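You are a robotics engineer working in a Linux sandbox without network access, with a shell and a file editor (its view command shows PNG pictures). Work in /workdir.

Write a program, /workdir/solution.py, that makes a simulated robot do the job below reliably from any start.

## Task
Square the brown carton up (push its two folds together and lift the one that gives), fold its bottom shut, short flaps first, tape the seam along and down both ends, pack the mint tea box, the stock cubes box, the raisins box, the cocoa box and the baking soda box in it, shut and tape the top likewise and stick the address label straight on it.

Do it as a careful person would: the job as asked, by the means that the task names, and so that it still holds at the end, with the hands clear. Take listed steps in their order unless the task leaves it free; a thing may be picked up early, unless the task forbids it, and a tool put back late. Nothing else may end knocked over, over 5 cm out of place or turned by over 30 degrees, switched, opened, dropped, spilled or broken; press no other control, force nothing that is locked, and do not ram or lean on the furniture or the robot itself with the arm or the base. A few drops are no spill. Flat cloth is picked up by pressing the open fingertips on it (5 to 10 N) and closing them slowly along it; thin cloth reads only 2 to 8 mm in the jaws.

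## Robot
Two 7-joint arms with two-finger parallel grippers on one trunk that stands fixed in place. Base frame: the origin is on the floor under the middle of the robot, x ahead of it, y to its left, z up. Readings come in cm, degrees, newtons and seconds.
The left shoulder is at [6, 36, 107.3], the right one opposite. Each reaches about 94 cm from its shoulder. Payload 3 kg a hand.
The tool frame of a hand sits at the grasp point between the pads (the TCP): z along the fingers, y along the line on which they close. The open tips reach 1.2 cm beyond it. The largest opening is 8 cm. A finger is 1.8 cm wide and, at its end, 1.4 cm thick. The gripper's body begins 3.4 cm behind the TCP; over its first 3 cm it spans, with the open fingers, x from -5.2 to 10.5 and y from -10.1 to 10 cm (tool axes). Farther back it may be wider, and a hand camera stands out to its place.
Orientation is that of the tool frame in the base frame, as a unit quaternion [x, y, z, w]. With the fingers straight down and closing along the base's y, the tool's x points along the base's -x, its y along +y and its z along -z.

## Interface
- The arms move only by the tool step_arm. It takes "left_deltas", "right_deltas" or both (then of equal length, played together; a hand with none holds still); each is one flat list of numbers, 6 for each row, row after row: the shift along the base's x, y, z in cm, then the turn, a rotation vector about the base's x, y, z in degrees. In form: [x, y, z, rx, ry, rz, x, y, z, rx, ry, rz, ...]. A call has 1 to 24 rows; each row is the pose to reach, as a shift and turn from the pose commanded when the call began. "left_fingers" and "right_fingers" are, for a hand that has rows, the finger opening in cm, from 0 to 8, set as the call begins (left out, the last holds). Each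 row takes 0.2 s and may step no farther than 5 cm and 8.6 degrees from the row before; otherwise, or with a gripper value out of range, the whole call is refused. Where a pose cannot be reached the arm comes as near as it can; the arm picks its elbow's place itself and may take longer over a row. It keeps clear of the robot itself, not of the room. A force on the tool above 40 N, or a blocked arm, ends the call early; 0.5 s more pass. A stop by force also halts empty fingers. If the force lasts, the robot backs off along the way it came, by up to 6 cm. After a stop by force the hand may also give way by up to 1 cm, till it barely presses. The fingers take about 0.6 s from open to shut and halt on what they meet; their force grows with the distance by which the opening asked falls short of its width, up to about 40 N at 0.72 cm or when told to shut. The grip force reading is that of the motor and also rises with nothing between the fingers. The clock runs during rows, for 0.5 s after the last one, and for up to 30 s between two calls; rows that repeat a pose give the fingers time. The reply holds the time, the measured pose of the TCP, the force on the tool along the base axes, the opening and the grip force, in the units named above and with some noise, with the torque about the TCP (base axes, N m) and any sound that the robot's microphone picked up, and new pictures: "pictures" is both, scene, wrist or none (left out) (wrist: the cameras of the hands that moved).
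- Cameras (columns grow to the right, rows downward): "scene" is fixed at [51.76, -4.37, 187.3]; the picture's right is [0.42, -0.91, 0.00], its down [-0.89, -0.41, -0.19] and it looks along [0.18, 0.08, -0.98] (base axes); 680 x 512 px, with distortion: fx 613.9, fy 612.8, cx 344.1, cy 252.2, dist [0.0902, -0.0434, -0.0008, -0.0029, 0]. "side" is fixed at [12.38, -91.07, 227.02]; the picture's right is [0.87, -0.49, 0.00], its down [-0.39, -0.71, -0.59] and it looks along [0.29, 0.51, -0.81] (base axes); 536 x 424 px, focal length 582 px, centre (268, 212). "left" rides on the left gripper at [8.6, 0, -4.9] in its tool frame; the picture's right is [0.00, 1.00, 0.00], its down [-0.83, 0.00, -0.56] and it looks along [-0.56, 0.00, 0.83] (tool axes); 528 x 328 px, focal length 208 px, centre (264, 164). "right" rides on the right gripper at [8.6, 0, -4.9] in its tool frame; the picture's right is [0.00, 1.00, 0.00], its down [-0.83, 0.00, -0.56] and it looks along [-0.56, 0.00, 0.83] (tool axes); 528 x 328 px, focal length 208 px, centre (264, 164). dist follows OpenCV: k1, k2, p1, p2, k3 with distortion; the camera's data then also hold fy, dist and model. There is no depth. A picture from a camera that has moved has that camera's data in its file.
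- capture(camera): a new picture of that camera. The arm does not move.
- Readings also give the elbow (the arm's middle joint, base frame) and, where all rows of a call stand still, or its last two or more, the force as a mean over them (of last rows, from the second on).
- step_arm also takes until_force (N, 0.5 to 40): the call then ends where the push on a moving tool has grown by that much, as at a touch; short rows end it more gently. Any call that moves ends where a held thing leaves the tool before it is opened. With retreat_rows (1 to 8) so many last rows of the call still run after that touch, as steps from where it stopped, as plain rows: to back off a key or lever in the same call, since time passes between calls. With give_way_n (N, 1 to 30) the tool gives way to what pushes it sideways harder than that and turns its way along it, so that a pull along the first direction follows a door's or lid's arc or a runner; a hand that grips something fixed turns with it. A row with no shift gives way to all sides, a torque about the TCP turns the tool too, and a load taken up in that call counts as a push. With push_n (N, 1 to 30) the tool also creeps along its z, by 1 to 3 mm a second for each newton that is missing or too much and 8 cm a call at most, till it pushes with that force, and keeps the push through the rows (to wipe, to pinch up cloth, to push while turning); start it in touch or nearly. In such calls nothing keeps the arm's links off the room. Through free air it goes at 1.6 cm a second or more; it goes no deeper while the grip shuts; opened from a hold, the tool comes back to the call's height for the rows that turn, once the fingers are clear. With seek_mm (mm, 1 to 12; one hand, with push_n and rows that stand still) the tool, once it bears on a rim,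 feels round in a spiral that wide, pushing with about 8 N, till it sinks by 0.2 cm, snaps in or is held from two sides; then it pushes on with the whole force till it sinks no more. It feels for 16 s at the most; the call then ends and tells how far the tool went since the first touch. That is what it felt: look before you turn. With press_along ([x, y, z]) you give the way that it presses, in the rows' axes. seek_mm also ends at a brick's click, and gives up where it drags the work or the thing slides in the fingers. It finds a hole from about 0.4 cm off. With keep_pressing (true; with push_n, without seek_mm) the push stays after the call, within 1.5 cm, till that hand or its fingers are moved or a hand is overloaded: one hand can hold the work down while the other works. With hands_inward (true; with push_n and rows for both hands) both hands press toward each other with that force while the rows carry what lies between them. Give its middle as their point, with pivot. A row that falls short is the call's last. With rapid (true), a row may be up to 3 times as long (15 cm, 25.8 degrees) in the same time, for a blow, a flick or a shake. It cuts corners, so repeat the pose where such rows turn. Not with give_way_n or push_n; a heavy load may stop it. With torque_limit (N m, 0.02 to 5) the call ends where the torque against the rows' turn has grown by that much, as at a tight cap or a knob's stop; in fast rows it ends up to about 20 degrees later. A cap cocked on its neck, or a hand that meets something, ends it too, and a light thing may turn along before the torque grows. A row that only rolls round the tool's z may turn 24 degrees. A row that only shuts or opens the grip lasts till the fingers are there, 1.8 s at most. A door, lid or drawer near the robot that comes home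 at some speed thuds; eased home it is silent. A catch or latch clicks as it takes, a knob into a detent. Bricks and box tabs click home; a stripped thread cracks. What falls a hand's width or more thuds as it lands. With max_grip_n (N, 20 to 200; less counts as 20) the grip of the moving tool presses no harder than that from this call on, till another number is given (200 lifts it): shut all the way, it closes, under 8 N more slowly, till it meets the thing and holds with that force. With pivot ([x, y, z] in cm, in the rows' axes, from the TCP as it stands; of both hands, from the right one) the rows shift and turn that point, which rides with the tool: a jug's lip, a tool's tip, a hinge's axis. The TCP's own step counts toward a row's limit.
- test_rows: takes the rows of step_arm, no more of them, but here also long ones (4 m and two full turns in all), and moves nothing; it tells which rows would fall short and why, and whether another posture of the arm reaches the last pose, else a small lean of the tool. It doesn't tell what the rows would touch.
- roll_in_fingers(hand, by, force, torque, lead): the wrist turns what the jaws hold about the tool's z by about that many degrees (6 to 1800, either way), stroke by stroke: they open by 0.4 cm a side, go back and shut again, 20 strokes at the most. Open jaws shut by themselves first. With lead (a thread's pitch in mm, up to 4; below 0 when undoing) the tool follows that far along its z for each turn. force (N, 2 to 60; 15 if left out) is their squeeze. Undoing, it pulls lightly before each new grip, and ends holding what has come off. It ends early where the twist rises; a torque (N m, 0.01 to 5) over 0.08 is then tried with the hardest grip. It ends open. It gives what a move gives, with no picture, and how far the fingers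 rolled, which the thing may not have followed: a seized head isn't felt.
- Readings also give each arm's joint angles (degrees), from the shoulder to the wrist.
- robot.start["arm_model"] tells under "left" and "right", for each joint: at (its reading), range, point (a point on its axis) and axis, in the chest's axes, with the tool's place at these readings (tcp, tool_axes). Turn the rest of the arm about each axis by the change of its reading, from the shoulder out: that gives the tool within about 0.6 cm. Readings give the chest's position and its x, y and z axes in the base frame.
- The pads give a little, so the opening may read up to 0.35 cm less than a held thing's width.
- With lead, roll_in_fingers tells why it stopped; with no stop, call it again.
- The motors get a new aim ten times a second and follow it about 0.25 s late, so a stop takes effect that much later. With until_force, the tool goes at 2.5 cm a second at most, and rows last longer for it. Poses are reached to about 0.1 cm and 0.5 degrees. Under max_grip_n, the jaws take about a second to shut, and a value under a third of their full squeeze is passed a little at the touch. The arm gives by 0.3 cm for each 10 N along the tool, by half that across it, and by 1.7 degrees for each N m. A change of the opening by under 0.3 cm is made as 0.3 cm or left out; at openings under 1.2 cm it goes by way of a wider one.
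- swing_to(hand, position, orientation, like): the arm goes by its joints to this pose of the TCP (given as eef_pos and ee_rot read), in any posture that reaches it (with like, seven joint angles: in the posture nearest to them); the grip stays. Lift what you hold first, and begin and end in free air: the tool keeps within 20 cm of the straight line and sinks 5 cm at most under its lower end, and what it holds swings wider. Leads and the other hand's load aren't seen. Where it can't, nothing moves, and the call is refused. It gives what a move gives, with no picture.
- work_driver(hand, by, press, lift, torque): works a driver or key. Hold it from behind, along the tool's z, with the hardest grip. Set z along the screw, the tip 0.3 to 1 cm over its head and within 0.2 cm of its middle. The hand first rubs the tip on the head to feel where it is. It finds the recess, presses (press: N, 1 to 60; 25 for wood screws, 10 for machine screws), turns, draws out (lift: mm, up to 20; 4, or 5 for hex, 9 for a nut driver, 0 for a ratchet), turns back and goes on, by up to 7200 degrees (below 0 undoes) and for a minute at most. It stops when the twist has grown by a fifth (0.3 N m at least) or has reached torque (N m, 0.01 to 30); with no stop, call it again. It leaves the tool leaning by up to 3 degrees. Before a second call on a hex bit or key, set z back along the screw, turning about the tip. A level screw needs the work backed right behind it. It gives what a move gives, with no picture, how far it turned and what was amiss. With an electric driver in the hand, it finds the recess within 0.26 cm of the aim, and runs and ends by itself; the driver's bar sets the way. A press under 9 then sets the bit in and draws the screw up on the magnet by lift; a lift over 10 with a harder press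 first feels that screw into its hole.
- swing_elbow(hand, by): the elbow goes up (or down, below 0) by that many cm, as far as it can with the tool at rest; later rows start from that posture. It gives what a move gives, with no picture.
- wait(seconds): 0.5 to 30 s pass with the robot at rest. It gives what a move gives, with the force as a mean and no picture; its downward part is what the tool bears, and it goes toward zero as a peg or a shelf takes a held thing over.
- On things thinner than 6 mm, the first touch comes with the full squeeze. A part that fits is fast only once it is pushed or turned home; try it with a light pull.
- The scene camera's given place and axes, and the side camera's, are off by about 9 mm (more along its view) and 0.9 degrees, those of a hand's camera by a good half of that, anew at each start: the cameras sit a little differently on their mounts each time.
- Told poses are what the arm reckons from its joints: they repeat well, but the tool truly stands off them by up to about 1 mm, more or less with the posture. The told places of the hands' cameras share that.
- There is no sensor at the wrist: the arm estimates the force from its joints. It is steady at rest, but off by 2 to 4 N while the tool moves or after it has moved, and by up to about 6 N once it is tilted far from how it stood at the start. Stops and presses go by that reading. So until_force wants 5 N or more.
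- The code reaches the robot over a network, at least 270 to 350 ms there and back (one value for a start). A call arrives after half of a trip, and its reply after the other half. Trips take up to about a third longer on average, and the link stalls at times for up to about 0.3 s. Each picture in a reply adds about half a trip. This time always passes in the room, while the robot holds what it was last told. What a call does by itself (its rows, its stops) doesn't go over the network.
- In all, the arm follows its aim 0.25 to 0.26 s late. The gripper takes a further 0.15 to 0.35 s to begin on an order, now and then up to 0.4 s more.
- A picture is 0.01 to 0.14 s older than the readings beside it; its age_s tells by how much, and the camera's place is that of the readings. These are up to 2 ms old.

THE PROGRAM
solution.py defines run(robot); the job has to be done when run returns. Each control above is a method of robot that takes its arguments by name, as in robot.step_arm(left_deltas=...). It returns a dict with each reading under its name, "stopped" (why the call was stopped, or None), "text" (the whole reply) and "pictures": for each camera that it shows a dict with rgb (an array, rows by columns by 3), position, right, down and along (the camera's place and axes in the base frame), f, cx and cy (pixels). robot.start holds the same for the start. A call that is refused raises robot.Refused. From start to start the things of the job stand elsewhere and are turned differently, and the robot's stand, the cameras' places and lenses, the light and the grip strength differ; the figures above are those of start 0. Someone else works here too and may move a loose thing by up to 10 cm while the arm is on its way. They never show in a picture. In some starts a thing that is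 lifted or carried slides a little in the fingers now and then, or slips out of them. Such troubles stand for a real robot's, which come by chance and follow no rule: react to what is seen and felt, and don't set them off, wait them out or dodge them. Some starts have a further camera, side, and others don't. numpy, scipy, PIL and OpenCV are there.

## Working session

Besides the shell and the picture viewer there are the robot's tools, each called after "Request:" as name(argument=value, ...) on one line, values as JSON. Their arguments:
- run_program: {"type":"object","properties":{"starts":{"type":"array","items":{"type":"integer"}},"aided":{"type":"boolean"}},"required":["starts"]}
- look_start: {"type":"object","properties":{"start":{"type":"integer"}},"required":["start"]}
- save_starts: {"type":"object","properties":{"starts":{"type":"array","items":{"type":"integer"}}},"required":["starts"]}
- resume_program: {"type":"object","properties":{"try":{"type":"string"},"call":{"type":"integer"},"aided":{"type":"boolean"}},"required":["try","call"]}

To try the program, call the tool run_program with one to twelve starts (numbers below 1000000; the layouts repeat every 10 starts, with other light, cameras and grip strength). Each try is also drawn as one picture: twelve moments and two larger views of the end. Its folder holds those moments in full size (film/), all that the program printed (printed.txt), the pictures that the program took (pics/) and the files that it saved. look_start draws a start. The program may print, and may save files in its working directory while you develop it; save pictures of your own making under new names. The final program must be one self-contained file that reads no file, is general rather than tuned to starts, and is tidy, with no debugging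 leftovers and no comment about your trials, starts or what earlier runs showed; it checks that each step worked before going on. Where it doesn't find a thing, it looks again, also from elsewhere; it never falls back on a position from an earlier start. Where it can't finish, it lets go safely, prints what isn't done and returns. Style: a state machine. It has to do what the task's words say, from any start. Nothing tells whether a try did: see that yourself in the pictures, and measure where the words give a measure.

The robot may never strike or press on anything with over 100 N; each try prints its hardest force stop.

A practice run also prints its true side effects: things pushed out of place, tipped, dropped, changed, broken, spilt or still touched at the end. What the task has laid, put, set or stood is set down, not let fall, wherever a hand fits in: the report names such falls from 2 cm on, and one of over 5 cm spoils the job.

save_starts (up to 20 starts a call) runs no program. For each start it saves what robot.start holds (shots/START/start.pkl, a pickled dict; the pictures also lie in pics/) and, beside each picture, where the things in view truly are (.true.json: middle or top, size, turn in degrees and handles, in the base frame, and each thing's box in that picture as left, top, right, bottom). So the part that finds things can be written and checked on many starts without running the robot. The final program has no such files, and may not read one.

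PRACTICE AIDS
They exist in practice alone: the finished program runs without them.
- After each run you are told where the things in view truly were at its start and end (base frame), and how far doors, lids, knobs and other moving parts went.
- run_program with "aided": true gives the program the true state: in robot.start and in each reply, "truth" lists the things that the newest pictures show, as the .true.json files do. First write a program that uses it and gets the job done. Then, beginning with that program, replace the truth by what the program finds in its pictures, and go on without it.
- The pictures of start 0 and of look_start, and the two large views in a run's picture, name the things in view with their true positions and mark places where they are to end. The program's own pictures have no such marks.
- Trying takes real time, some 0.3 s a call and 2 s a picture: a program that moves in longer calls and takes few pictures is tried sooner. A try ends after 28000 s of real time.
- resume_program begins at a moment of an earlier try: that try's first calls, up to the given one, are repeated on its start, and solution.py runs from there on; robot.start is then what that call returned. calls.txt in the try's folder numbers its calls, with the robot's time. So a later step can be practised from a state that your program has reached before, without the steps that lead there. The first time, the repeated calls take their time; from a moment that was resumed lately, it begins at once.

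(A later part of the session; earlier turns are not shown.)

```bash
cd /workdir; sed -n 296,560p src/e_job.py
```

```text
                        return
        raise Trouble(f"the {box.name} box cannot be reached")

    def on_table(self, place):
        return self.edge + 5 < place[0] < 94 and place[1] < self.left_limit + 1

    def move_aside(self, box, keep_out):
        """Sets a box down clear of the solids to keep out of, and where the hand can take it for packing."""
        others, opened = self.obstacles(box), self.opened_carton().solids()
        later = self.obstacles(box, self.carton) + opened
        places = [np.array([x, y, 0]) for x in np.arange(self.edge + 6, 86, 2.0) for y in np.arange(self.left_limit, self.spot[1] + 18, -2.0)]
        places.sort(key=lambda place: np.hypot(*(place - box.numbers)[:2]) - 2 * min(place[1] - self.spot[1], 28))
        grasps = list(self.usable_grasps(box, False, others))
        if not grasps:
            return self.drag(box)
        for room, place, yaw in itertools.product((3, 1), places, (0, 180, 45, -135, -45, 135, 90, -90)):
            numbers = place + [0, 0, yaw]
            if clearance(box.solids(numbers), others + keep_out) > room and any(self.usable_grasps(box, True, later, numbers)):
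                for grasp, opening in grasps:
                    if self.can_take(box.pose(numbers) @ grasp, opening, others):
                        if self.pick(box, grasp, opening):
                            self.set_down("left", box.pose(numbers) @ grasp)
                            box.numbers = numbers
                        return
        raise Trouble(f"there is no room for the {box.name} box")

    # The tape gun

    def look_at_gun(self):
        """Takes the right hand over the gun's handle and measures the gun from there."""
        for _ in range(3):
            before = self.gun.pose()
            self.travel({"right": before @ shifted(GUN_GRASP, Z * 12)}, opening=GUN_OPENING)
            view = self.view("right")
            self.look_for(self.gun, [view], ["right"])
            if gap(before, self.gun.pose())[0] < 1.5 and gap(self.arms.aim["right"], before @ GUN_GRASP)[0] < 13:
                return
        raise Trouble("the tape gun does not stay in its place")

    def free_place(self, numbers):
        """The nearest place for the gun at which the hand has room to take it deep in the fingers."""
        others = self.obstacles(self.gun)
        moves = sorted((np.array([x, y, 0]) for x in np.arange(-9, 9.5) for y in np.arange(-9, 9.5)), key=np.linalg.norm)
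        for by in moves:
            T = self.gun.pose(numbers + by) @ GUN_GRASP
            room = hand_at(GUN_OPENING, T, shifted(T, Z * HOVER))
            if clearance(room + self.gun.solids(numbers + by), others) > 0.8 or (not by.any() and clearance(room, others) > 0.3):
                return numbers + by
        raise Trouble("there is no room for the hand at the tape gun")

    def grip_gun(self, grasp):
        T = self.gun.pose() @ grasp
        self.arms.move({"right": shifted(T, Z * 3.5)}, step=2.5)
        expect(not self.arms.touch("right", T, step=0.6, force=10), "the fingers do not get round the gun's handle")
        self.take("right", self.gun, 2.2, GUN_OPENING)

    def gun_slide(self):
        """How far the gun seems to have slid in the fingers: along its handle, out of them, and round their line."""
        def shape(slid):
            return placed(self.arms.at("right") @ np.linalg.inv(gun_grasp(slid)), self.gun.parts())

        view, slid, support = self.view("right"), np.zeros(3), 0
        for guess in itertools.product((0, 3, 6, 10), (0,), (0, 15, 35, 60)):
            if support < SURE:
                slid, support = max((slid, support), fit(shape, guess, [2, 0.5, 8], [view]), key=lambda fitted: fitted[1])
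        expect(self.holds("right") and support > LIKELY, "the gun has left the fingers")
        return slid

    def follow_gun(self):
        """Notes how the gun lies in the fingers now; returns whether it can be worked like that."""
        slid = self.gun_slide() - self.gun_unslid
        self.note_grasp("right", gun_grasp(slid))
        return np.all(np.abs(slid) < (2, 1, 6))

    def slide_gun(self, numbers):
        """Slides the gun over the table by the top of its handle, where the hand's body passes over the feeder."""
        grasp = shifted(GUN_GRASP, Z * 1.5)
        self.grip_gun(grasp)
        self.arms.move({"right": self.gun.pose(numbers) @ grasp}, step=0.6, degrees=3)
        self.let_go("right")
        self.gun.numbers = numbers.copy()
        self.arms.shift(["right"], Z * 5, step=2)

    # The flat carton

    def opened_carton(self):
        return Carton([*self.spot, 90, *SPREAD_OPEN], UPRIGHT)

    def opening_room(self, numbers):
        """The room that the flat carton takes up on its way to this place, and the hands at its folds there."""
        frame, slab = self.flat_frame(numbers), centred(HIGH + 2 * FLAP, LONG + WIDE, 1.5) + Z * 0.75
        room = [np.vstack([apply(self.flat_frame(), slab), apply(frame, slab)])]
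        for stance in (on_folds(2, 0, -1.2), on_folds(98, 0.5, 0, slide=-11, lean=(38, 8))):
            room += hand_at(4, frame @ stance["left"]) + hand_at(0, frame @ stance["right"])
        return room

    def opening_place(self):
        """The place for the flat carton that needs the least moving about."""
        here = self.carton.numbers[:3]
        fixed = self.gun.solids() + self.label.solids()
        places = [here] + [np.array([x, y, 0]) for x in np.arange(self.spot[0], 72, 2.0) for y in np.arange(-6, 20, 2.0)]
        margin = min(1, clearance(self.opening_room(here)[:1], fixed) - 0.2)
        best, least = None, np.inf
        for place in sorted(places, key=lambda place: np.hypot(*(place - here)[:2])):
            moved = place is not here
            cost = np.hypot(*(place - here)[:2]) + abs(place[2]) / 2 + 4 * moved
            if cost < least and abs(place[2]) < 10 and place[1] > -7:
                room = self.opening_room(place)
                if clearance(room[1:], fixed) > 0.6 + 0.6 * moved and clearance(room[:1], fixed) >= margin:
                    cost += 12 * sum(clearance(box.solids(), room) < 1 for box in self.boxes)
                    best, least = (place, cost) if cost < least else (best, least)
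        expect(best is not None, "there is no room to open the carton")
        return best

    # States

    def survey(self):
        """Finds the flat carton, sets the cameras right by it, and finds everything else."""
        for lens in self.lenses.values():
            lens[:] = 0
        self.arms.travel(PARKED, 100, opening=8)
        views = [self.view("scene")]
        places = search(views[0], self.carton.shape, self.carton.numbers, 25, self.carton.turns)
        if places:
            self.carton.numbers = places[0][0]
        middle = self.carton.pose()[:3, 3]
        near, beside, above = (165, 50, 36), (100, 36, 40), (135, 68, 30)
        for stations in ((near, beside), (beside, near), (beside, above), (above, beside)):
            views += self.views_from(middle, dict(zip(HANDS, stations)))
        if not places:
            self.look_for(self.carton, views[::-1], HANDS, radius=25)
        for reaches in ((20, 20, 14, 14, 9, 9, 6), (4, 3, 3)):
            for hand in HANDS:
                centre_on_fingers([view for view in views if view.lens is self.lenses[hand]])
            self.carton.numbers, support = fit(self.carton.shape, self.carton.numbers, self.carton.spread, views, self.lenses, reaches)
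        expect(support > SURE, "the views of the flat carton do not agree")
        for thing in self.things()[1:]:
            self.look_for(thing, views[:1], ["left" if thing in self.boxes else "right"], radius=27)
        self.edge = front_edge(views[0], self.things())
        self.left_limit = max(box.numbers[1] for box in self.boxes)
        aside = max(self.gun.numbers[1] + 22, -1)
        self.spot = np.array([max(63 - aside / 2, self.edge + 9.5), aside, SEAM])
        return self.make_room

    def make_room(self):
        """Moves the boxes aside that stand in the carton's way, or that the open carton would hide."""
        for _ in range(2 * len(self.boxes)):
            work = apply(level(*self.spot, TABLE), block((-16, 20), (-13, 14), (0, 20)))
            keep_out = self.opening_room(self.opening_place()) + [work]
            hidden = self.opened_carton().solids()
            in_the_way = [box for box in self.boxes if clearance(box.solids(), keep_out) < 1 or not any(self.usable_grasps(box, False, hidden))]
            if not in_the_way:
                return self.slide_flat
            self.move_aside(max(in_the_way, key=lambda box: any(self.usable_grasps(box, False, self.obstacles(box)))), keep_out)
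        raise Trouble("boxes are still in the way")

    def slide_flat(self):
        """Slides the flat carton to where both hands get at its folds."""
        place = self.opening_place()
        if np.array_equal(place, self.carton.numbers[:3]):
            return self.square_up

        def stance(numbers, height):
            return goals_of(self.flat_frame(numbers), {hand: pose((-2, 11.5 * side, height + 2.2 - 0.1 * side), axes(-Z, side * Y))
                                                       for hand, side in SIDES.items()})

        self.approach_carton(lambda: stance(self.carton.numbers, 8), opening=0)
        start = self.carton.numbers[:3]
        self.arms.move(stance(start, 1.4), step=2)
        self.arms.move(stance(start, 0), step=0.5, hold=2)
        self.arms.move(ways_of(np.eye(4), [stance(start + share * (place - start), 0) for share in (0.25, 0.5, 0.75, 1)]), step=1, degrees=2)
        self.arms.shift(HANDS, Z * 6)
        self.carton.numbers[:3] = place
        self.look_at_carton(corner=0.1, flaps=(0.1,) * 4)
        return self.make_room

    def square_up(self):
        """Pushes the folds together, lifts the left one, bends the carton past square and lays it on a long wall."""
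        self.approach_carton(lambda: goals_of(shifted(self.flat_frame(), Z * 8), on_folds(2, 0, -1.2)), opening={"left": 4, "right": 0})
        frame = self.flat_frame()

        def opened(corner):
            return on_folds(corner, max(13, level_slope(corner)), squeeze=np.interp(corner, [15, 40], [0.6, 0.1]),
                            slide=np.interp(corner, [40, 125], [0, -11]), sink=np.interp(corner, [20, 50], [0, 0.8]),
                            lean=(np.interp(corner, [50, 125], [0, 38]), np.interp(corner, [50, 125], [0, 18])))

        def laid(share):
            corner = 102 - 4 * share
            hands = on_folds(corner, level_slope(corner) * (1 - share) + 0.5 * share, 0.2, -11, 0.8 * (1 - share), (38, 18 - 10 * share))
            return {"left": shifted(hands["left"], Z * max(2.3 - hands["left"][2, 3], 0)), "right": shifted(hands["right"], -Z * 0.8 * share)}

        gently = dict(step=1.2, degrees=4)
        self.arms.move(goals_of(shifted(frame, Z * 1.2), on_folds(2, 0, -1.2)), step=2.5)
        self.arms.move(goals_of(shifted(frame, Z * 0.1), on_folds(2, 0, -1.2)), step=0.3)
        self.arms.move(goals_of(frame, on_folds(2, 0, 0.6)), hold=2, **gently)
        self.arms.move(ways_of(frame, [on_folds(2 + slope, slope, 0.6) for slope in (0.5, 1, 2, 3, 5, 7, 9, 11, 13)]), **gently)
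        self.arms.move(ways_of(frame, [opened(corner) for corner in range(18, 133, 3)]), **gently)
        self.arms.wait(12)
        self.arms.move(ways_of(frame, [opened(132) | on_folds(corner, level_slope(corner), 0.2, -11, 0.8, (38, 18)) for corner in range(126, 101, -6)]
                               + [laid(share) for share in np.linspace(0, 1, 12)[1:]]), hold=2, **gently)
        self.arms.shift(["right"], frame[:3, :3] @ [0, -4, 1], step=1.5)
        self.arms.shift(["left"], frame[:3, :3] @ [0, 2, 4], step=1.5)
        self.carton.numbers[:4] = *apply(frame, [0, -3.5, 0])[:2], self.carton.numbers[2], 90
        self.look_at_carton(corner=12)
        expect(abs(self.carton.numbers[3] - 90) < 15, "the carton is not square")
        return self.stand_up

    def stand_up(self):
        """Takes the lying carton by a flap and stands it on its place, bottom up."""
        def grasp():
            x, y, _ = WIDE / 2 * np.array([cos(self.carton.numbers[3]), sin(self.carton.numbers[3]), 0])
            return pose((x, y + CARD / 2, 10.3), axes(-Z, X))

        self.park("left")
        self.approach_carton(lambda: {"right": self.carton.pose() @ shifted(grasp(), Z * 6)}, opening=3.5)
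        lying, held = self.carton.pose(), grasp()
        self.arms.move({"right": lying @ held}, step=2)
        self.take("right", self.carton, CARD, 3.5)

        def at(x, y, height, pitch, yaw):
            return pose((x, y, height), turn(Z, yaw) @ turn(Y, pitch) @ LYING) @ held

        x, y, _ = self.spot
        near = min(x, 62)
        self.arms.shift(["right"], Z * 6, step=1.5)
        self.arms.move({"right": [at(near, y, 89, 0, 0), at(near, y, 90.5, 30, 0), at(near, y, 90.5, 60, 0), at(near, y, 89, 90, 0)]}, step=2, degrees=6)
        self.arms.move({"right": [at(near + share * (x - near), y, 88.5, 90, share * (SEAM - 90)) for share in (0.25, 0.5, 0.75, 1)]}, degrees=6)
        self.arms.move({"right": at(x, y, BOTTOM_UP - 0.05, 90, SEAM - 90)}, step=0.5, hold=2)
        self.let_go("right")
        self.arms.shift(["right"], Z * 6)
        self.carton = Carton([*self.spot, self.carton.numbers[3], 0, 0, 0, 0], BOTTOM_UP)
        self.look_at_carton(corner=6)
        self.done("square the carton up")
        return self.fold_short_flaps

    def fold_short_flaps(self):
        """Bends both short flaps well past level and holds them there, so that they stay about level."""
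        def stance(angle, back=0.0):
            hands = {}
            for hand, flap in (("right", 1), ("left", 3)):
                point, normal = flap_contact(flap, angle, np.interp(angle, [-10, 0, 45, 90, 135], [6.8, 6.2, 5.0, 3.8, 3.9]))
                leans = (leaning(flap, lean, turn(Z, 12) @ Y * SIDES[hand]) for lean in range(15, -41, -5))
                hands[hand] = self.arms.first_reached(hand, (
                    self.carton.pose() @ tip_on(R, point + back * normal, normal, 8, np.sign(R[:, 1] @ inward_of(flap))) for R in leans))
            return hands

        def hover():
            return {hand: shifted(T, Z * 5) for hand, T in stance(first, 2).items()}

        first = min(self.carton.numbers[5], self.carton.numbers[7], 0)
        self.approach_carton(hover, opening=8)
        self.arms.move(stance(first, 2), step=2.5)
        self.arms.move(ways_of(np.eye(4), [stance(angle) for angle in [*np.arange(first, 152, 10), 156, 163]]), step=1.5, degrees=5)
        self.arms.wait(8)
        bent = all(gap(self.arms.at(hand), self.arms.aim[hand])[0] < 1 for hand in HANDS)
        self.carton.numbers[[5, 7]] = 95
        self.arms.move(ways_of(np.eye(4), [stance(angle) for angle in range(150, 79, -10)] + [hover()]), step=2, degrees=5)
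        expect(bent, "a short flap is not bent far enough")
        self.look_at_carton()
        return self.fold_long_flaps

    def fold_long_flaps(self):
        """Folds both long flaps shut and holds them there, so that they stay more than half shut."""
        def stance(angle, back=0.0):
            hands = {}
```

```bash
cd /workdir; cat src/a_head.py src/b_shapes.py
```

```text
"""Makes up a carton, packs it, tapes it and labels it with a two-armed robot.

Lengths are in cm, angles in degrees and forces in N; poses are 4 x 4 matrices in the base frame.
The file holds, in this order: geometry, the shapes of the things, the arms, vision, and the job as a state machine.
"""
import collections
import dataclasses
import itertools
import re

import cv2
import numpy as np
from scipy.optimize import nnls
from scipy.spatial.transform import Rotation

# ---------------------------------------------------------------------------------------------------------- geometry

X, Y, Z = np.eye(3)


def unit(v):
    return np.asarray(v, float) / np.linalg.norm(v)


def turn(axis, degrees):
    return cv2.Rodrigues(unit(axis) * np.radians(degrees))[0]


def rotvec(R):
    return np.degrees(Rotation.from_matrix(R).as_rotvec())


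def axes(z, x):
    """The rotation with this z axis and with its x axis as near to x as can be."""
    z = unit(z)
    x = unit(x - np.dot(x, z) * z)
    return np.column_stack([x, np.cross(z, x), z])


def pose(p=(0, 0, 0), R=np.eye(3)):
    T = np.eye(4)
    T[:3, :3], T[:3, 3] = R, p
    return T


def level(x, y, yaw, z):
    return pose((x, y, z), turn(Z, yaw))


def yaw_of(T):
    return np.degrees(np.arctan2(T[1, 0], T[0, 0]))


def apply(T, points):
    return np.asarray(points, float) @ T[:3, :3].T + T[:3, 3]


def shifted(T, by):
    return pose(T[:3, 3] + by, T[:3, :3])


def gap(A, B):
    """The distance and the angle between two poses."""
    return np.linalg.norm(B[:3, 3] - A[:3, 3]), np.linalg.norm(rotvec(B[:3, :3] @ A[:3, :3].T))


def blend(A, B, share):
    swing = cv2.Rodrigues(np.radians(share * rotvec(B[:3, :3] @ A[:3, :3].T)))[0]
    return pose(A[:3, 3] + share * (B[:3, 3] - A[:3, 3]), swing @ A[:3, :3])


def sin(degrees):
    return np.sin(np.radians(degrees))


def cos(degrees):
    return np.cos(np.radians(degrees))


def wrap(angle, period=360):
    return (angle + period / 2) % period - period / 2


def block(xs, ys, zs):
    return np.array(list(itertools.product(xs, ys, zs)), float)


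def distance(a, b):
    """The distance between two convex solids, each given by its corners; 0 where they overlap."""
    middle, weight = a.mean(axis=0), 300.0
    sums = weight * np.repeat(np.eye(2), [len(a), len(b)], axis=1)
    return nnls(np.vstack([np.vstack([a - middle, middle - b]).T, sums]), [0, 0, 0, weight, weight], maxiter=2000)[1]


def clearance(solids, others):
    return min((distance(a, b) for a in solids for b in others), default=np.inf)


DOWN = axes(-Z, -X)

# ------------------------------------------------------------------------------------------------------------ shapes
# A shape is a list of convex parts, each given by its corners and its tint.

TABLE = 74.0
LONG, WIDE, HIGH, FLAP, CARD = 22.0, 15.0, 10.1, 7.6, 0.35
LONG_HINGE, SHORT_HINGE = HIGH / 2, HIGH / 2 - 0.3
TOP = LONG_HINGE + CARD / 2
BOTTOM_UP, UPRIGHT = TABLE + LONG_HINGE + FLAP, TABLE + TOP
BOXES = {"mint tea": (7.0, 5.5, 4.0), "stock cubes": (7.2, 4.8, 2.6), "raisins": (6.8, 4.6, 3.2),
         "cocoa": (7.0, 5.0, 4.0), "baking soda": (6.6, 4.6, 3.0)}
HUES = {"mint tea": 134, "stock cubes": 49, "raisins": -77, "cocoa": 17, "baking soda": -138,
        "card": 35, "roll": 28, "handle": 139}
GUN_HEIGHT, ROLL, ROLL_RADIUS = 76.9, np.array([13.0, 2.6, 0]), 5.45
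ROLLER, ROLLER_RADIUS = np.array([23.5, -3.3, 0]), 1.25
LABEL_HEIGHT, LABEL_LONG, LABEL_WIDE = 81.5, 11.4, 7.6
LYING = axes(-X, -Y)
TIP, FINGER = 1.25, 1.45


class Thing:
    """Something on the table. Its numbers begin with x, y and yaw; turns are the yaws to try when it is searched for."""
    turns = range(-45, 46, 5)

    def __init__(self, name, numbers, height):
        self.name, self.numbers, self.height = name, np.array(numbers, float), height
        self.spread = np.array([2.0, 2.0, 8.0])

    def pose(self, numbers=None):
        return level(*(self.numbers if numbers is None else numbers)[:3], self.height)

    def shape(self, numbers=None):
        numbers = self.numbers if numbers is None else numbers
        return placed(self.pose(numbers), self.parts(numbers))

    def solids(self, numbers=None):
        return solids_of(self.shape(numbers))


class Carton(Thing):
    """x runs along the seam and z through the tube. After the yaw come the angle at a corner and those of the four
    flaps at the z end: long, short, long, short from -y on. Without a height it lies on a long wall."""

    def __init__(self, numbers, height=None):
        super().__init__("carton", numbers, height)
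        self.spread = np.array([3.0, 3.0, 5.0, 0.1, 0.1, 0.1, 0.1, 0.1])

    def pose(self, numbers=None):
        x, y, yaw, corner = (self.numbers if numbers is None else numbers)[:4]
        if self.height:
            return level(x, y, yaw, self.height)
        return pose((x, y, TABLE + CARD + WIDE / 2 * sin(corner)), turn(Z, yaw) @ LYING)

    def parts(self, numbers):
        side = WIDE * np.array([cos(numbers[3]), sin(numbers[3]), 0])
        corners = np.array([0 * X, LONG * X, LONG * X + side, side]) - (LONG * X + side) / 2
        parts = []
        for k, (length, hinge) in enumerate(2 * [(LONG, LONG_HINGE), (WIDE, SHORT_HINGE)]):
            along = unit(corners[(k + 1) % 4] - corners[k])
            inward = np.cross(Z, along)
            middle = corners[k] + along * length / 2 - inward * CARD / 2
            parts.append(middle + centred(length, CARD, 2 * hinge) @ [along, inward, Z])
            for up, angle in ((Z, numbers[4 + k]), (-Z, 90 if self.height == UPRIGHT else 0)):
                frame = [along, inward * cos(angle) - up * sin(angle), up * cos(angle) + inward * sin(angle)]
                parts.append(middle + up * hinge + (centred(length - 0.6, CARD, FLAP) + Z * FLAP / 2) @ frame)
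        return [(part, "card") for part in parts]


class Box(Thing):
    turns = range(0, 180, 12)

    def __init__(self, name, numbers):
        self.size = np.array(BOXES[name])
        super().__init__(name, numbers, TABLE + self.size[2] / 2)

    def parts(self, _):
        return [(centred(*self.size), self.name)]


class Gun(Thing):
    """The tape gun round the middle of its handle, x toward the roller."""

    def __init__(self, numbers):
        super().__init__("tape gun", numbers, GUN_HEIGHT)

    def parts(self, _=None):
        rim = [ROLL + ROLL_RADIUS * np.array([cos(a), sin(a), 0]) + z * Z for a in range(0, 360, 12) for z in (-2.4, 2.4)]
        handle = np.vstack([block((-5.3, 6.9), (-1.1, 1.1), (-1, 1)), block((-5.3, 6.9), (-0.45, 0.45), (-1.6, 1.6)),
                            block((-5.9,), (-0.45, 0.45), (-1, 1))])
        return [(np.array(rim), "roll"), (handle, "handle")]

    def solids(self, numbers=None):
        head = block((17, 24.8), (-4.6, 2), (-2.9, 2.9))
        return super().solids(numbers) + [apply(self.pose(numbers), head)]


class Label(Thing):
    """The label on its feeder, x along it and away from the end that stands out."""

    def __init__(self, numbers, height=LABEL_HEIGHT):
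        super().__init__("label", numbers, height)

    def parts(self, _=None):
        return [(block((-LABEL_LONG / 2, LABEL_LONG / 2), (-LABEL_WIDE / 2, LABEL_WIDE / 2), (0,)), "white")]

    def solids(self, numbers=None):
        return [apply(self.pose(numbers), block((-3.3, 8.5), (-6, 6), (-7.5, 0)))]


def placed(T, shape):
    return [(apply(T, corners), tint) for corners, tint in shape]


def centred(*size):
    return block(*[(-side / 2, side / 2) for side in size])


def hand_solids(opening):
    """The fingers, the body, the block on its back, the camera and the wrist, in the tool frame."""
    fingers = [np.vstack([block((-0.95, 0.95), (s * opening / 2, s * (opening / 2 + FINGER)), (TIP,)),
                          block((-1.1, 1.1), (s * opening / 2, s * (opening / 2 + 2.7)), (-3.4,))]) for s in (-1, 1)]
    body = np.vstack([block((-2.0, 2.0), (-10.2, 10.2), (-3.4,)), block((-3.0, 3.0), (-10.2, 10.2), (-11.0,))])
    return fingers + [body, block((-5.2, -2.6), (-1.7, 1.7), (-4.5, -8.3)),
                      block((7.9, 10.7), (-1.5, 1.5), (-4.8, -8.2)), block((-5, 5), (-5, 5), (-12, -26))]


def solids_of(shape):
    return [corners for corners, _ in shape]


def hand_at(opening, *poses):
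    """The room that a hand takes up at a pose, or on a straight way through several."""
    return [np.vstack([apply(T, solid) for T in poses]) for solid in hand_solids(opening)]


def tip_on(R, point, normal, opening=0.0, finger=0):
    """The pose at which the fingertips, or the one on this side of the tool's y, touch a plane at a point."""
    facing = np.clip(5 * R.T @ normal, -1, 1)
    middle, half = (finger * (opening + FINGER) / 2, FINGER / 2) if finger else (0, opening / 2 + FINGER)
    return pose(point - R @ [-0.95 * facing[0], middle - half * facing[1], TIP], R)
```

```bash
cd /workdir; cat src/c_arms.py src/d_vision.py
```

```text
# -------------------------------------------------------------------------------------------------------------- arms

HANDS = ("left", "right")
SIDES = {"left": 1, "right": -1}
CAMERA = pose([8.6, 0, -4.9], axes([-0.5636, 0, 0.826], Y))
POSTURES = [[0, 15, 0, 110, 0, 35, roll] for roll in (-45, 60, -150)]


class Trouble(Exception):
    """A step did not work out."""


def expect(condition, complaint):
    if not condition:
        raise Trouble(complaint)


def view_pose(target, azimuth, elevation, away):
    """The hand's pose from which its camera looks at the target."""
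    out = turn(Z, azimuth) @ turn(Y, -elevation) @ X
    return pose(target + away * out, axes(-out, np.cross(out, Z))) @ np.linalg.inv(CAMERA)


class Kinematics:
    """One arm's forward and inverse kinematics, from the robot's own description."""

    def __init__(self, model, chest):
        self.zero = np.radians(model["at"])
        self.low, self.high = (np.radians(model["range"]) + np.radians([3, -3])).T
        self.rolls = np.array(model["range"][6]) + (8, -8)
        self.low[[3, 6]], self.high[[1, 6]] = (np.radians(36), -np.inf), (np.radians(88), np.inf)
        self.points = apply(chest, model["point"])
        self.axes = np.array([unit(chest[:3, :3] @ axis) for axis in model["axis"]])
        self.tool = chest @ pose(model["tcp"], axes(model["tool_axes"][2], np.array(model["tool_axes"][0])))

    def chain(self, q):
        R, p = np.eye(3), np.zeros(3)
        points, directions = np.empty((7, 3)), np.empty((7, 3))
        for k in range(7):
            points[k], directions[k] = R @ self.points[k] + p, R @ self.axes[k]
            R = R @ cv2.Rodrigues(self.axes[k] * (q[k] - self.zero[k]))[0]
            p = points[k] - R @ self.points[k]
        return pose(p, R) @ self.tool, points, directions

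    def solve(self, T, seed):
        """Joint angles near the seed that reach T, or None."""
        q = np.radians(seed)
        for _ in range(40):
            q = np.clip(q, self.low, self.high)
            now, points, directions = self.chain(q)
            error = np.r_[(T[:3, 3] - now[:3, 3]) / 30, cv2.Rodrigues(T[:3, :3] @ now[:3, :3].T)[0][:, 0]]
            if np.linalg.norm(error) < 2e-3:
                return np.degrees(q) if self.rolls[0] < np.degrees(q[6]) < self.rolls[1] else None
            J = np.vstack([np.cross(directions, now[:3, 3] - points).T / 30, directions.T])
            for _ in range(2):
                step = J.T @ np.linalg.solve(J @ J.T + 1e-3 * np.eye(6), error)
                J[:, ((q <= self.low) & (step < 0)) | ((q >= self.high) & (step > 0))] = 0
            q = q + step * min(1, 0.4 / max(np.abs(step).max(), 1e-9))
        return None

    def follow(self, way, q):
        """The joint angles after a way through these poses, or None."""
        for T in way:
            before, q = q, self.solve(T, q)
            if q is None or np.abs(q - before).max() > 70:
                return None
        return q

    def posture(self, T):
        return next((q for q in (self.solve(T, seed) for seed in POSTURES) if q is not None), None)


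class Arms:
    """Moves both arms by absolute poses and keeps their last readings."""

    def __init__(self, robot):
        self.robot, self.reply = robot, robot.start
        chest = pose(self.reply["chest position"], np.array(self.reply["chest axes"]).T)
        self.kinematics = {hand: Kinematics(self.reply["arm_model"][hand], chest) for hand in HANDS}
        self.aim = {hand: self.at(hand) for hand in HANDS}
        self.load = {hand: [] for hand in HANDS}
        self.sounds = []

    def read(self, hand, what):
        return np.array(self.reply[f"{hand}_{what}"], float)

    def at(self, hand):
        return pose(self.read(hand, "eef_pos"), Rotation.from_quat(self.read(hand, "ee_rot")).as_matrix())

    def reaches(self, hand, *poses):
        return all(self.kinematics[hand].posture(T) is not None for T in poses)

    def first_reached(self, hand, poses):
        """The first of the poses that the hand reaches with room to spare."""
        T = next((T for T in poses if self.reaches(hand, T, shifted(T, HOVER * Z + X))), None)
        expect(T is not None, f"the {hand} arm does not reach that far")
        return T

    def solids(self, forearms):
        solids = []
        for hand in HANDS:
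            solids += hand_at(float(self.read(hand, "opening")), self.at(hand))
            if forearms:
                joint = block((-7, 7), (-7, 7), (-5, 5))
                solids.append(np.vstack([joint + self.read(hand, "elbow"), joint + apply(self.at(hand), -22 * Z)]))
        return solids

    def call(self, control, **arguments):
        """Runs a control and returns why it ended early, if it did."""
        try:
            self.reply = getattr(self.robot, control)(**arguments)
        except self.robot.Refused as refusal:
            return f"refused: {refusal}"
        self.sounds += re.findall(r"\w+", " ".join(re.findall(r"heard:(.*)", self.reply["text"])))
        return self.reply["stopped"] or ("out of reach" if "out of reach" in self.reply["text"] else None)

    def wait(self, seconds):
        self.call("wait", seconds=seconds)

    def lift_elbow(self, hand):
        self.move({hand: self.aim[hand]})
        if self.call("swing_elbow", hand=hand, by=25):
            self.aim[hand] = self.at(hand)

    def rows(self, ways, step, degrees):
        """The hands' ways cut into short steps, each hand reaching its n-th pose when the other does."""
        ways = {hand: [self.aim[hand], *np.reshape(way, (-1, 4, 4))] for hand, way in ways.items()}
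        rows = []
        for k in range(max(map(len, ways.values())) - 1):
            legs = {hand: (way[min(k, len(way) - 1)], way[min(k + 1, len(way) - 1)]) for hand, way in ways.items()}
            count = int(np.ceil(max(np.max(np.divide(gap(*leg), (step, degrees))) for leg in legs.values()) - 1e-3))
            rows += [{hand: blend(*leg, (n + 1) / count) for hand, leg in legs.items()} for n in range(count)]
        return rows or [{hand: way[-1] for hand, way in ways.items()}]

    def apart(self, ways):
        """Whether the hands and their loads keep clear of each other on these ways."""
        return all(clearance(*(self.room(hand, row.get(hand, self.aim[hand])) for hand in HANDS)) > 1
                   for row in self.rows(ways, step=5, degrees=15))

    def clears(self, hand, way, obstacles):
        """Whether the hand and its load keep clear of the obstacles from the first pose of this way to the last."""
        return all(clearance(self.room(hand, blend(A, B, share)), obstacles) > 1.2
                   for A, B in zip(way, way[1:]) for share in (0, 1 / 3, 2 / 3, 1))

    def room(self, hand, T):
        return [apply(T, solid) for solid in hand_solids(float(self.read(hand, "opening"))) + self.load[hand]]

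    def attempt(self, ways, step=4.5, degrees=8.0, hold=0, opening=None, **options):
        """Takes the hands through their poses and holds the last; returns why that ended early, if it did."""
        rows = self.rows(ways, step, degrees)
        rows += rows[-1:] * hold
        for first in range(0, len(rows), 24):
            part = rows[first:first + 24]
            for hand, aim in ((hand, self.aim[hand]) for hand in ways):
                options[f"{hand}_deltas"] = [float(number) for row in part for number in (
                    *(row[hand][:3, 3] - aim[:3, 3]), *rotvec(row[hand][:3, :3] @ aim[:3, :3].T))]
                if opening is not None:
                    options[f"{hand}_fingers"] = float(opening[hand] if isinstance(opening, dict) else opening)
            stop = self.call("step_arm", **options)
            self.aim.update({hand: self.at(hand) for hand in HANDS} if stop else part[-1])
            if stop:
                return stop
        return None

    def move(self, ways, **options):
        stop = self.attempt(ways, **options)
        expect(not stop, f"a move ended early: {stop}")

    def touch(self, hand, goal, step, force):
        """Goes straight toward the goal until the push on the hand grows by this force; returns whether it did."""
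        start = self.aim[hand]
        stop = self.attempt({hand: goal}, step=step, until_force=force)
        expect(not stop or "as was asked" in stop, f"a move ended early: {stop}")
        if stop:
            way, gone = (T[:3, 3] - start[:3, 3] for T in (goal, self.at(hand)))
            self.aim[hand] = blend(start, goal, gone @ way / (way @ way))
        return bool(stop)

    def shift(self, hands, by, **options):
        self.move({hand: shifted(self.aim[hand], by) for hand in hands}, **options)

    def grip(self, hand, opening):
        """Sets the fingers and returns the opening at which they end."""
        self.move({hand: self.aim[hand]}, opening=opening, hold=3)
        return float(self.read(hand, "opening"))

    def raised(self, hand, T, floor):
        lowest = np.vstack(self.room(hand, T))[:, 2].min()
        return shifted(T, Z * max(floor - lowest, 0))

    def route(self, hand, goal, floor, like):
        """A way to the goal that stays above the floor's height and that the arm can follow, or None."""
        start = self.aim[hand]
        tilt = np.cross(start[:3, 2], goal[:3, 2]) + 1e-9 * X
        lean = np.degrees(np.arctan2(np.linalg.norm(tilt), start[:3, 2] @ goal[:3, 2]))
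        roll = rotvec((turn(tilt, lean) @ start[:3, :3]).T @ goal[:3, :3])[2]
        for by in (roll, roll - 360 * np.sign(roll)):
            shares = np.linspace(0, 1, 2 + int(max(np.hypot(by, lean) / 23, gap(start, goal)[0] / 13)))
            way = [self.raised(hand, pose(blend(start, goal, s)[:3, 3], turn(tilt, s * lean) @ start[:3, :3] @ turn(Z, s * by)), floor)
                   for s in shares] + [goal]
            end = self.kinematics[hand].follow(way, self.read(hand, "joint angles"))
            if end is not None and (like is None or np.abs(end - like)[4:].max() < 100):
                return way
        return None

    def travel(self, goals, floor, opening=None, like=None, **options):
        """Takes hands up over the floor's height, across and down to their goals: together, or else one at a time."""
        like = {hand: None for hand in goals} | (like or {})
        for hand in HANDS:
            if np.max(np.divide(gap(self.aim[hand], self.at(hand)), (0.35, 2))) > 1:
                self.aim[hand] = self.at(hand)
        ways = {hand: self.route(hand, goal, floor, like[hand]) for hand, goal in goals.items()}
        if all(ways.values()) and self.apart(ways) and self.follow(ways, opening=opening, **options):
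            return
        up = {hand: self.raised(hand, self.aim[hand], floor) for hand in HANDS}
        self.follow({hand: [T, shifted(T, SIDES[hand] * Y * max(32 - SIDES[hand] * T[1, 3], 0))] for hand, T in up.items()}, **options)
        for hand, goal in goals.items():
            way = self.route(hand, goal, floor, like[hand])
            if not (way and self.follow({hand: way}, opening=opening, **options)):
                self.follow({hand: self.raised(hand, self.aim[hand], floor + 5)}, opening=opening, **options)
                self.swing(hand, self.raised(hand, shifted(goal, SIDES[hand] * Y * 8), floor + 5), like[hand])
                self.move({hand: [self.raised(hand, goal, floor), goal]}, **options)

    def follow(self, ways, **options):
        """Whether the hands got through their ways; only the arms' own limits may keep them from it."""
        stop = self.attempt(ways, **options)
        expect(not stop or re.search("reach|near", stop), f"a move ended early: {stop}")
        return not stop

    def swing(self, hand, goal, like):
        like = self.kinematics[hand].posture(goal) if like is None else like
        expect(like is not None, f"the {hand} arm does not reach that far")
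        stop = self.call("swing_to", hand=hand, position=goal[:3, 3].tolist(), like=[float(angle) for angle in like],
                         orientation=Rotation.from_matrix(goal[:3, :3]).as_quat().tolist())
        self.aim[hand] = self.at(hand) if stop else goal
        expect(not stop, f"a swing ended early: {stop}")

# ------------------------------------------------------------------------------------------------------------ vision

LENS_SPREADS = {"scene": [0.6, 0.6, 1.2, 0.8, 0.8, 0.8, 0.003], "left": [0.03, 0.4, 0.8, 0.6, 0.6, 0.6, 0.001]}
LENS_SPREADS["right"] = LENS_SPREADS["left"]
LIKELY, SURE = 0.4, 0.65


def balanced(rgb):
    """The picture with its colour cast taken out."""
    pixels = rgb[::4, ::4].reshape(-1, 3).astype(np.float32)
    pixels = pixels[(pixels.min(axis=1) > 35) & (pixels.max(axis=1) < 235)]
    casts, grey = np.log(pixels / pixels[:, 1:2]), np.zeros(3)
    for window in (0.3, 0.2, 0.15, 0.1):
        near = casts[np.abs(casts - grey).max(axis=1) < window]
        grey = np.median(near, axis=0) if len(near) > 50 else grey
    return rgb / np.exp(grey - grey.mean()).astype(np.float32)


def sample(image, pixels):
    at = np.asarray(pixels, np.float32).reshape(-1, pixels.shape[-2], 2) - 0.5
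    values = cv2.remap(image, at[..., 0], at[..., 1], cv2.INTER_LINEAR, borderMode=cv2.BORDER_REPLICATE)
    return values.reshape(*pixels.shape[:-1], *image.shape[2:])


class View:
    """A picture and its camera. lens is that camera's error (shift, turn, zoom), shared by all its views."""

    def __init__(self, picture, lens, robot_solids):
        self.rgb = balanced(np.asarray(picture["rgb"]))
        self.lens, self.robot_solids = lens, robot_solids
        self.told = pose(picture["position"], axes(picture["along"], np.array(picture["right"])))
        self.focal = np.array([picture["f"], picture.get("fy", picture["f"])], float)
        self.centre = np.array([picture["cx"], picture["cy"]], float)
        self.dist = np.array(picture.get("dist", np.zeros(5)), float)
        self.size = np.array(self.rgb.shape[1::-1])
        red, green, blue = np.moveaxis(self.rgb, 2, 0)
        self.light = self.rgb.mean(axis=2)
        self.chroma = (red - (green + blue) / 2 + 0.866j * (green - blue)) / (self.light + 20)
        self.tints = {}

    def local(self, points, lens=None):
        lens = self.lens if lens is None else lens
        return ((points - self.told[:3, 3]) @ self.told[:3, :3] - lens[:3]) @ cv2.Rodrigues(np.radians(lens[3:6]))[0]

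    def project(self, points, lens=None):
        p = self.local(np.asarray(points, float), lens)
        x, y = np.moveaxis(p[..., :2] / np.maximum(p[..., 2:], 0.5), -1, 0)
        k1, k2, p1, p2, k3 = self.dist
        r2 = np.minimum(x * x + y * y, 1.0)
        radial = 1 + r2 * (k1 + r2 * (k2 + r2 * k3))
        bent = [x * radial + 2 * p1 * x * y + p2 * (r2 + 2 * x * x), y * radial + 2 * p2 * x * y + p1 * (r2 + 2 * y * y)]
        return np.stack(bent, axis=-1) * self.focal * (1 + (self.lens if lens is None else lens)[6]) + self.centre

    def paint(self, solids):
        mask = np.zeros(self.rgb.shape[:2], np.float32)
        for corners in solids:
            if self.local(corners)[:, 2].max() > 4:
                hull = cv2.convexHull(np.clip(self.project(corners) - 0.5, -4000, 4000).astype(np.float32))
                cv2.fillConvexPoly(mask, np.round(hull * 16).astype(np.int32), 1.0, shift=4)
        return mask

    def open_pixels(self):
        """1 where the robot does not stand in the way."""
        mask = 1 - cv2.dilate(self.paint(self.robot_solids), np.ones((13, 13)))
        mask[:3], mask[-3:], mask[:, :3], mask[:, -3:] = 0, 0, 0, 0
        return mask

    def tint(self, name):
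        """How much each pixel looks like the named thing, from 0 to about 0.6."""
        if name not in self.tints:
            if name == "white":
                score = np.moveaxis(self.rgb, 2, 0).min(axis=0) / 300
            else:
                turned = self.chroma * np.exp(-1j * np.radians(HUES[name]))
                score = np.clip(turned.real - 1.5 * np.abs(turned.imag), 0, 0.6)
            self.tints[name] = score.astype(np.float32)
        return self.tints[name]

    def outline(self, shape, spacing=5.0):
        """Points on the shape's visible outline: two corners and a share between them, the normal and the part."""
        found, first = [np.zeros((0, 6))], 0
        for index, (corners, _) in enumerate(shape):
            if self.local(corners)[:, 2].min() > 1:
                at = self.project(corners)
                hull = cv2.convexHull(at.astype(np.float32), returnPoints=False)[:, 0]
                for a, b in zip(hull, np.roll(hull, -1)):
                    edge = at[b] - at[a]
                    count = min(int(np.hypot(*edge) / spacing + 0.6), 80)
                    if count:
                        row = np.array([first + a, first + b, 0, *unit([edge[1], -edge[0]]), index])
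                        found.append(row + np.outer((np.arange(count) + 0.5) / count, np.eye(6)[2]))
            first += len(corners)
        found = np.vstack(found)
        if not len(found):
            return found
        at = self.project(along_edges(np.vstack(solids_of(shape)), found))
        covered = sample(self.paint(solids_of(shape)), at[:, None] + found[:, None, 3:5] * [[1.5], [3.0]])
        return found[(covered.max(axis=1) < 0.5) & (sample(self.open_pixels(), at) > 0.5)]

    def edges(self, shape, reach):
        """The outline's points, where the picture has its edge within reach pixels of each, and whether it has one."""
        points = self.outline(shape)
        if not len(points):
            return points, np.zeros((0, 2)), np.zeros(0, bool)
        at, normal = self.project(along_edges(np.vstack(solids_of(shape)), points)), points[:, 3:5]
        steps = np.arange(-reach - 2, reach + 2.1, 0.5)
        lines = at[:, None] + steps[:, None] * normal[:, None]
        tints = np.array([tint for _, tint in shape])[points[:, 5].astype(int)]
        profile = np.zeros(lines.shape[:2])
        for name in set(tints):
            rows = tints == name
            beside = normal[rows, None, ::-1] * [1.3, -1.3]
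            profile[rows] = sum(sample(self.tint(name), lines[rows] + k * beside) for k in (-1, 0, 1)) / 3
        sums = np.cumsum(np.pad(profile, ((0, 0), (1, 0))), axis=1)
        inside, outside = (sums[:, 4:-5] - sums[:, :-9]) / 4, (sums[:, 9:] - sums[:, 5:-4]) / 4
        drop = inside - outside
        best = np.argmax(drop * np.exp(-0.5 * (steps[4:-4] / reach) ** 2), axis=1)
        near = np.clip(best[:, None] + np.arange(-3, 4), 0, drop.shape[1] - 1)
        weights = np.take_along_axis(drop, near, axis=1)
        weights = np.maximum(weights - 0.6 * weights.max(axis=1, keepdims=True), 1e-9)
        offset = (steps[4:-4][near] * weights).sum(axis=1) / weights.sum(axis=1)
        rows = np.arange(len(points))
        clear = (drop[rows, best] > 0.1) & (outside[rows, best] < 0.7 * inside[rows, best])
        return points, at + offset[:, None] * normal, clear


def along_edges(corners, points):
    a, b = corners[points[:, 0].astype(int)], corners[points[:, 1].astype(int)]
    return a + points[:, 2:3] * (b - a)


def fit(shape, guess, spread, views, lenses=None, reaches=(14, 14, 9, 9, 6, 4, 3, 3)):
    """Moves shape(numbers) onto its edges in the views, and with it the given lenses.

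    Returns the numbers and the share of the visible outline that lies on an edge.
    """
    count, spread = len(guess), np.concatenate([spread] + [LENS_SPREADS[camera] for camera in lenses or {}])
    lenses = list((lenses or {}).values())
    expected = np.concatenate([guess, *lenses]).astype(float)
    state = expected.copy()
    slots = [next((count + 7 * k for k, lens in enumerate(lenses) if lens is view.lens), None) for view in views]

    def misses(numbers, seen):
        corners = np.vstack(solids_of(shape(numbers[:count])))
        return np.concatenate([
            ((view.project(along_edges(corners, points[clear]), slot and numbers[slot:slot + 7]) - edge[clear])
             * points[clear, 3:5]).sum(axis=1) for view, slot, (points, edge, clear) in zip(views, slots, seen)])

    for reach in reaches:
        seen = [view.edges(shape(state[:count]), reach) for view in views]
        miss = misses(state, seen)
        if len(miss) < 12:
            return np.array(guess, float), 0.0
        slopes = np.column_stack([(misses(state + 1e-3 * step, seen) - miss) / 1e-3 for step in np.diag(spread)])
        step = np.zeros(len(state))
        for scale in np.linspace(reach / 2, reach / 5, 4):
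            weights = 0.3 / (1 + ((miss + slopes @ step) / scale) ** 2) ** 2
            step = -np.linalg.solve(slopes.T @ (slopes * weights[:, None]) + np.eye(len(state)),
                                    slopes.T @ (weights * miss) + (state - expected) / spread)
        state += step * spread
        for k, lens in enumerate(lenses):
            lens[:] = state[count + 7 * k:count + 7 * k + 7]
    middle = np.vstack(solids_of(shape(state[:count]))).mean(axis=0)
    allowed = np.repeat([max(1.5, 0.25 * view.focal[0] / np.linalg.norm(view.local(middle))) for view in views],
                        [clear.sum() for _, _, clear in seen])
    return state[:count], np.sum(np.abs(miss + slopes @ step) < allowed) / sum(len(points) for points, _, _ in seen)


def search(view, shape, guess, radius, turns, keep=3):
    """The likeliest places for shape(x, y, yaw, ...) within radius of the guess, turned from it by one of turns."""
    cell, around = 0.5, np.array(guess[:2])
    corners = np.vstack(solids_of(shape(guess)))
    height = corners[:, 2].mean()
    eye = apply(view.told, view.lens[:3])
    half, shifts = int((np.abs(corners[:, :2] - around).max() * 1.5 + 3) / cell), int(radius / cell)
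    ticks = np.arange(-half - shifts, half + shifts + 1) * cell
    grid = np.stack(np.broadcast_arrays(around[0] + ticks, around[1] + ticks[:, None], height), axis=-1)
    pixels = view.project(grid)
    seen = sample(view.open_pixels(), pixels) * (view.local(grid)[..., 2] > 1)
    maps = {tint: ((sample(view.tint(tint), pixels) - 0.15) * seen).astype(np.float32) for _, tint in shape(guess)}
    scores = []
    for by in turns:
        masks = {tint: np.zeros((2 * half + 1,) * 2, np.float32) for tint in maps}
        for part, tint in shape([*around, guess[2] + by, *guess[3:]]):
            cast = eye + (part - eye) * (eye[2] - height) / np.maximum(eye[2] - part[:, 2:], 3)
            cv2.fillConvexPoly(masks[tint], cv2.convexHull(np.round((cast[:, :2] - around) / cell + half).astype(np.int32)), 1)
        whole = np.max(list(masks.values()), axis=0)
        rings = {tint: cv2.dilate(mask, np.ones((7, 7))) * (1 - whole) for tint, mask in masks.items()}
        scores.append(sum(cv2.matchTemplate(maps[tint], masks[tint] / max(masks[tint].sum(), 1) - rings[tint] / max(rings[tint].sum(), 1),
                                            cv2.TM_CCORR) for tint in maps) / len(maps))
    scores, places = np.array(scores), []
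    for _ in range(keep):
        k, row, column = np.unravel_index(np.argmax(scores), scores.shape)
        if scores[k, row, column] > 0.08:
            places.append((np.array([*(around + (np.array([column, row]) - shifts) * cell), guess[2] + turns[k], *guess[3:]]),
                           scores[k, row, column]))
        scores[:, max(row - 8, 0):row + 9, max(column - 8, 0):column + 9] = 0
    return places


def centre_on_fingers(views):
    """Sets a hand camera's sideways error by the middle between its open fingers' black pads."""
    view, pads = views[0], apply(np.linalg.inv(CAMERA), [0.5, 0, 0.3])
    column, row = view.project(apply(view.told, pads))
    light = np.max([cv2.GaussianBlur(other.light, (0, 0), 1) for other in views], axis=0)
    darkest, middle = light[int(row) - 25:int(row) + 25].min(axis=0), int(column)
    limit = (darkest.min() + np.median(darkest[middle - 50:middle + 50])) / 2
    inner = [middle + 0.5 + side * (50 + np.argmax(darkest[middle + 50 * side::side] < limit)) for side in (-1, 1)]
    if 5.5 < (inner[1] - inner[0]) * pads[2] / view.focal[0] < 9:
        view.lens[0] += (column - np.mean(inner)) * view.local(apply(view.told, pads))[2] / view.focal[0]


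def locate(thing, views, radius, taken):
    """Finds the thing where it was thought to be or else within radius of there, but not in the room that is taken."""
    numbers, support = fit(thing.shape, thing.numbers, thing.spread, views)
    for view in views:
        if support > SURE:
            break
        for place, _ in search(view, thing.shape, thing.numbers, radius, thing.turns):
            if clearance([np.array([[*place[:2], TABLE + 0.5]])], taken) > 1:
                found = fit(thing.shape, place, thing.spread, views)
                numbers, support = max((numbers, support), found, key=lambda fitted: fitted[1])
    if support > LIKELY:
        thing.numbers = numbers
    return support > LIKELY


def bare_places(carton, views):
    """How many places along the seam and down the ends are seen without tape, which is redder than the card beside it."""
    places = [((x, 0, TOP), Z) for x in range(-10, 11, 2)]
    places += [((end * END, 0, TOP - depth), end * X) for end in (-1, 1) for depth in (1.5, 3.7)]
    bare = 0
    for point, normal in places:
        across, contrasts = apply(carton.pose(), point + np.outer((-1, 0, 1, -5, -4, 4, 5), Y)), []
        for view in views:
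            pixels = view.project(across)
            if unit(view.told[:3, 3] - across[1]) @ carton.pose()[:3, :3] @ normal > 0.3 and sample(view.open_pixels(), pixels).min() > 0.5:
                red, _, blue = np.log(sample(view.rgb, pixels) + 8).T
                contrasts.append(np.median((red - blue)[:3]) - np.median((red - blue)[3:]))
        bare += max(contrasts, default=1) < 0.18
    return bare


def front_edge(view, things):
    """The x of the table's front edge: the line across which the colour changes most."""
    xs = np.arange(42, 64, 0.25)
    pixels = view.project(np.stack(np.broadcast_arrays(xs, np.arange(-50, 40.0)[:, None], TABLE), axis=-1))
    bare = view.open_pixels() * (1 - cv2.dilate(view.paint([solid for thing in things for solid in thing.solids()]), np.ones((7, 7))))
    colours, seen = np.log(sample(view.rgb, pixels) + 10), sample(bare, pixels) > 0.5
    changes, usable = colours[:, 4:] - colours[:, :-4], seen[:, 4:] & seen[:, :-4]
    strength = [np.median(np.linalg.norm(cv2.blur(changes[usable[:, k], k], (1, 5)), axis=1)) if usable[:, k].sum() > 10 else 0
                for k in range(len(xs) - 4)]
    return xs[2 + int(np.argmax(strength))]
```

```bash
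cd /workdir/dev; cat ed.py; cat t20.py | head -70; cat t19.py | head -70; cat t12.py
```

```text
import glob
def ed(old,new,count=1):
    hits=[f for f in glob.glob('/workdir/src/*.py') if old in open(f).read()]
    assert len(hits)==1,(hits,old[:60])
    s=open(hits[0]).read(); assert count==0 or s.count(old)==count,(s.count(old),old[:60])
    open(hits[0],'w').write(s.replace(old,new))
def between(a,b,new):
    hits=[f for f in glob.glob('/workdir/src/*.py') if a in open(f).read()]
    assert len(hits)==1,(hits,a)
    s=open(hits[0]).read(); i=s.index(a); j=s.index(b,i+1) if b else len(s)
    open(hits[0],'w').write(s[:i]+new+s[j:])
exec(open('/workdir/dev/vo.py').read())
import os
if not os.path.exists('boxviews.pkl'):
    L=[]
    for f in sorted(glob.glob('/workdir/runs/06[3]*/view_*.pkl')+glob.glob('/workdir/runs/052*/view_*.pkl')):
        d=pickle.load(open(f,'rb'))
        if d['camera']!='left': continue
        p=d['picture']; 
        for n in BOXES:
            t=d['truth'].get(n+' box')
            if t and t['tilt']==0 and abs(t['centre'][2]-74-BOXES[n][2]/2)<0.15:
                v=np.array(t['centre'])-p['position']
                if np.linalg.norm(v)<23 and unit(v)@p['along']>0.9: L.append((f,n,t,dict(picture=p,lens=d['lens'],solids=d['solids'])))
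    pickle.dump(L,open('boxviews.pkl','wb'))
L=pickle.load(open('boxviews.pkl','rb'))
def evaluate(show=False):
    rng=np.random.default_rng(0); E=collections.defaultdict(list); bad=[]
    for f,n,t,d in L:
        v=View(d['picture'],d['lens'],d['solids'])
        tr=np.array([*t['centre'][:2],t['yaw']]); b=Box(n,tr+rng.normal(size=3)*[.4,.4,2])
        x,s=fit(b.shape,b.numbers,b.spread,[v]); e=x-tr; e[:2]=(turn(Z,-tr[2])@[*e[:2],0])[:2]
        E[n].append([*e,s]); b.numbers=x; bad.append((np.hypot(*e[:2]),f[14:],n,e,v,b))
    for n,e in E.items():
        e=np.array(e); print(n.ljust(12),len(e),'rms',np.sqrt((e[:,:3]**2).mean(0)),'max',np.abs(e[:,:3]).max(0),'sup',e[:,3].min().round(2),e[:,3].mean().round(2))
    if show:
        bad.sort(key=lambda r:-r[0]); bad=[r for k,r in enumerate(bad) if (r[1][:11],r[2]) not in [(q[1][:11],q[2]) for q in bad[:k]]]; print([(r[1],r[3]) for r in bad[:8]])
        sheet([draw(r[4],r[5].shape(),k=2,crop=True) for r in bad[:8]],cols=4)
if __name__=='__main__': evaluate(len(sys.argv)>1)
exec(open('/workdir/dev/vo.py').read())
hn=['f','f','body','block','cam','wrist']
for fl in (-44,-52,-58):
  C=Carton([0,0,0,90,fl,-18,fl,-18],UPRIGHT)
  parts=C.solids(); names=[f'{w}{k}' for k in range(4) for w in 'WFB']
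  for z in (2.25,3.05):
    res=[]
    for tipy in np.arange(1.8,3.5,0.2):
      for lean in range(20,33,1):
        R=turn(Z,90)@turn(Y,-lean)@axes(-Z,X)
        T=pose(np.array([0,tipy,74+z])-TIP*R[:,2],R)
        H=hand_at(7,T,shifted(T,Z*12))
        d=sorted((round(float(distance(h,p)),2),a,b) for h,a in zip(H,hn) for p,b in zip(parts,names) if b[0]!='B' and b[1] in '02')
        res.append((d[0][0],round(float(tipy),1),lean,d[:3]))
    for r in sorted(res)[::-1][:2]: print(fl,z,*r)
exec(open('/workdir/dev/t4.py').read().rsplit('if __name__',1)[0])
for s in map(int,sys.argv[1:]):
    J=job_of(s); t0=time.time(); print(s,'spot',J.spot,'flat',J.carton.numbers[:3])
    try:
        J.make_room(); print('   open at',J.opening_place(),round(time.time()-t0,1))
        J.carton=J.opened_carton(); J.carton.numbers[0]+=1
        J.look_at_carton=lambda: None; J.last=J.boxes[0]
        J.set_down=lambda *a,**k: None
        n=0
        while J.boxes and n<12: n+=1; J.pack()
        print('   packed',round(time.time()-t0,1))
    except Trouble as e: print('   TROUBLE',e)
```

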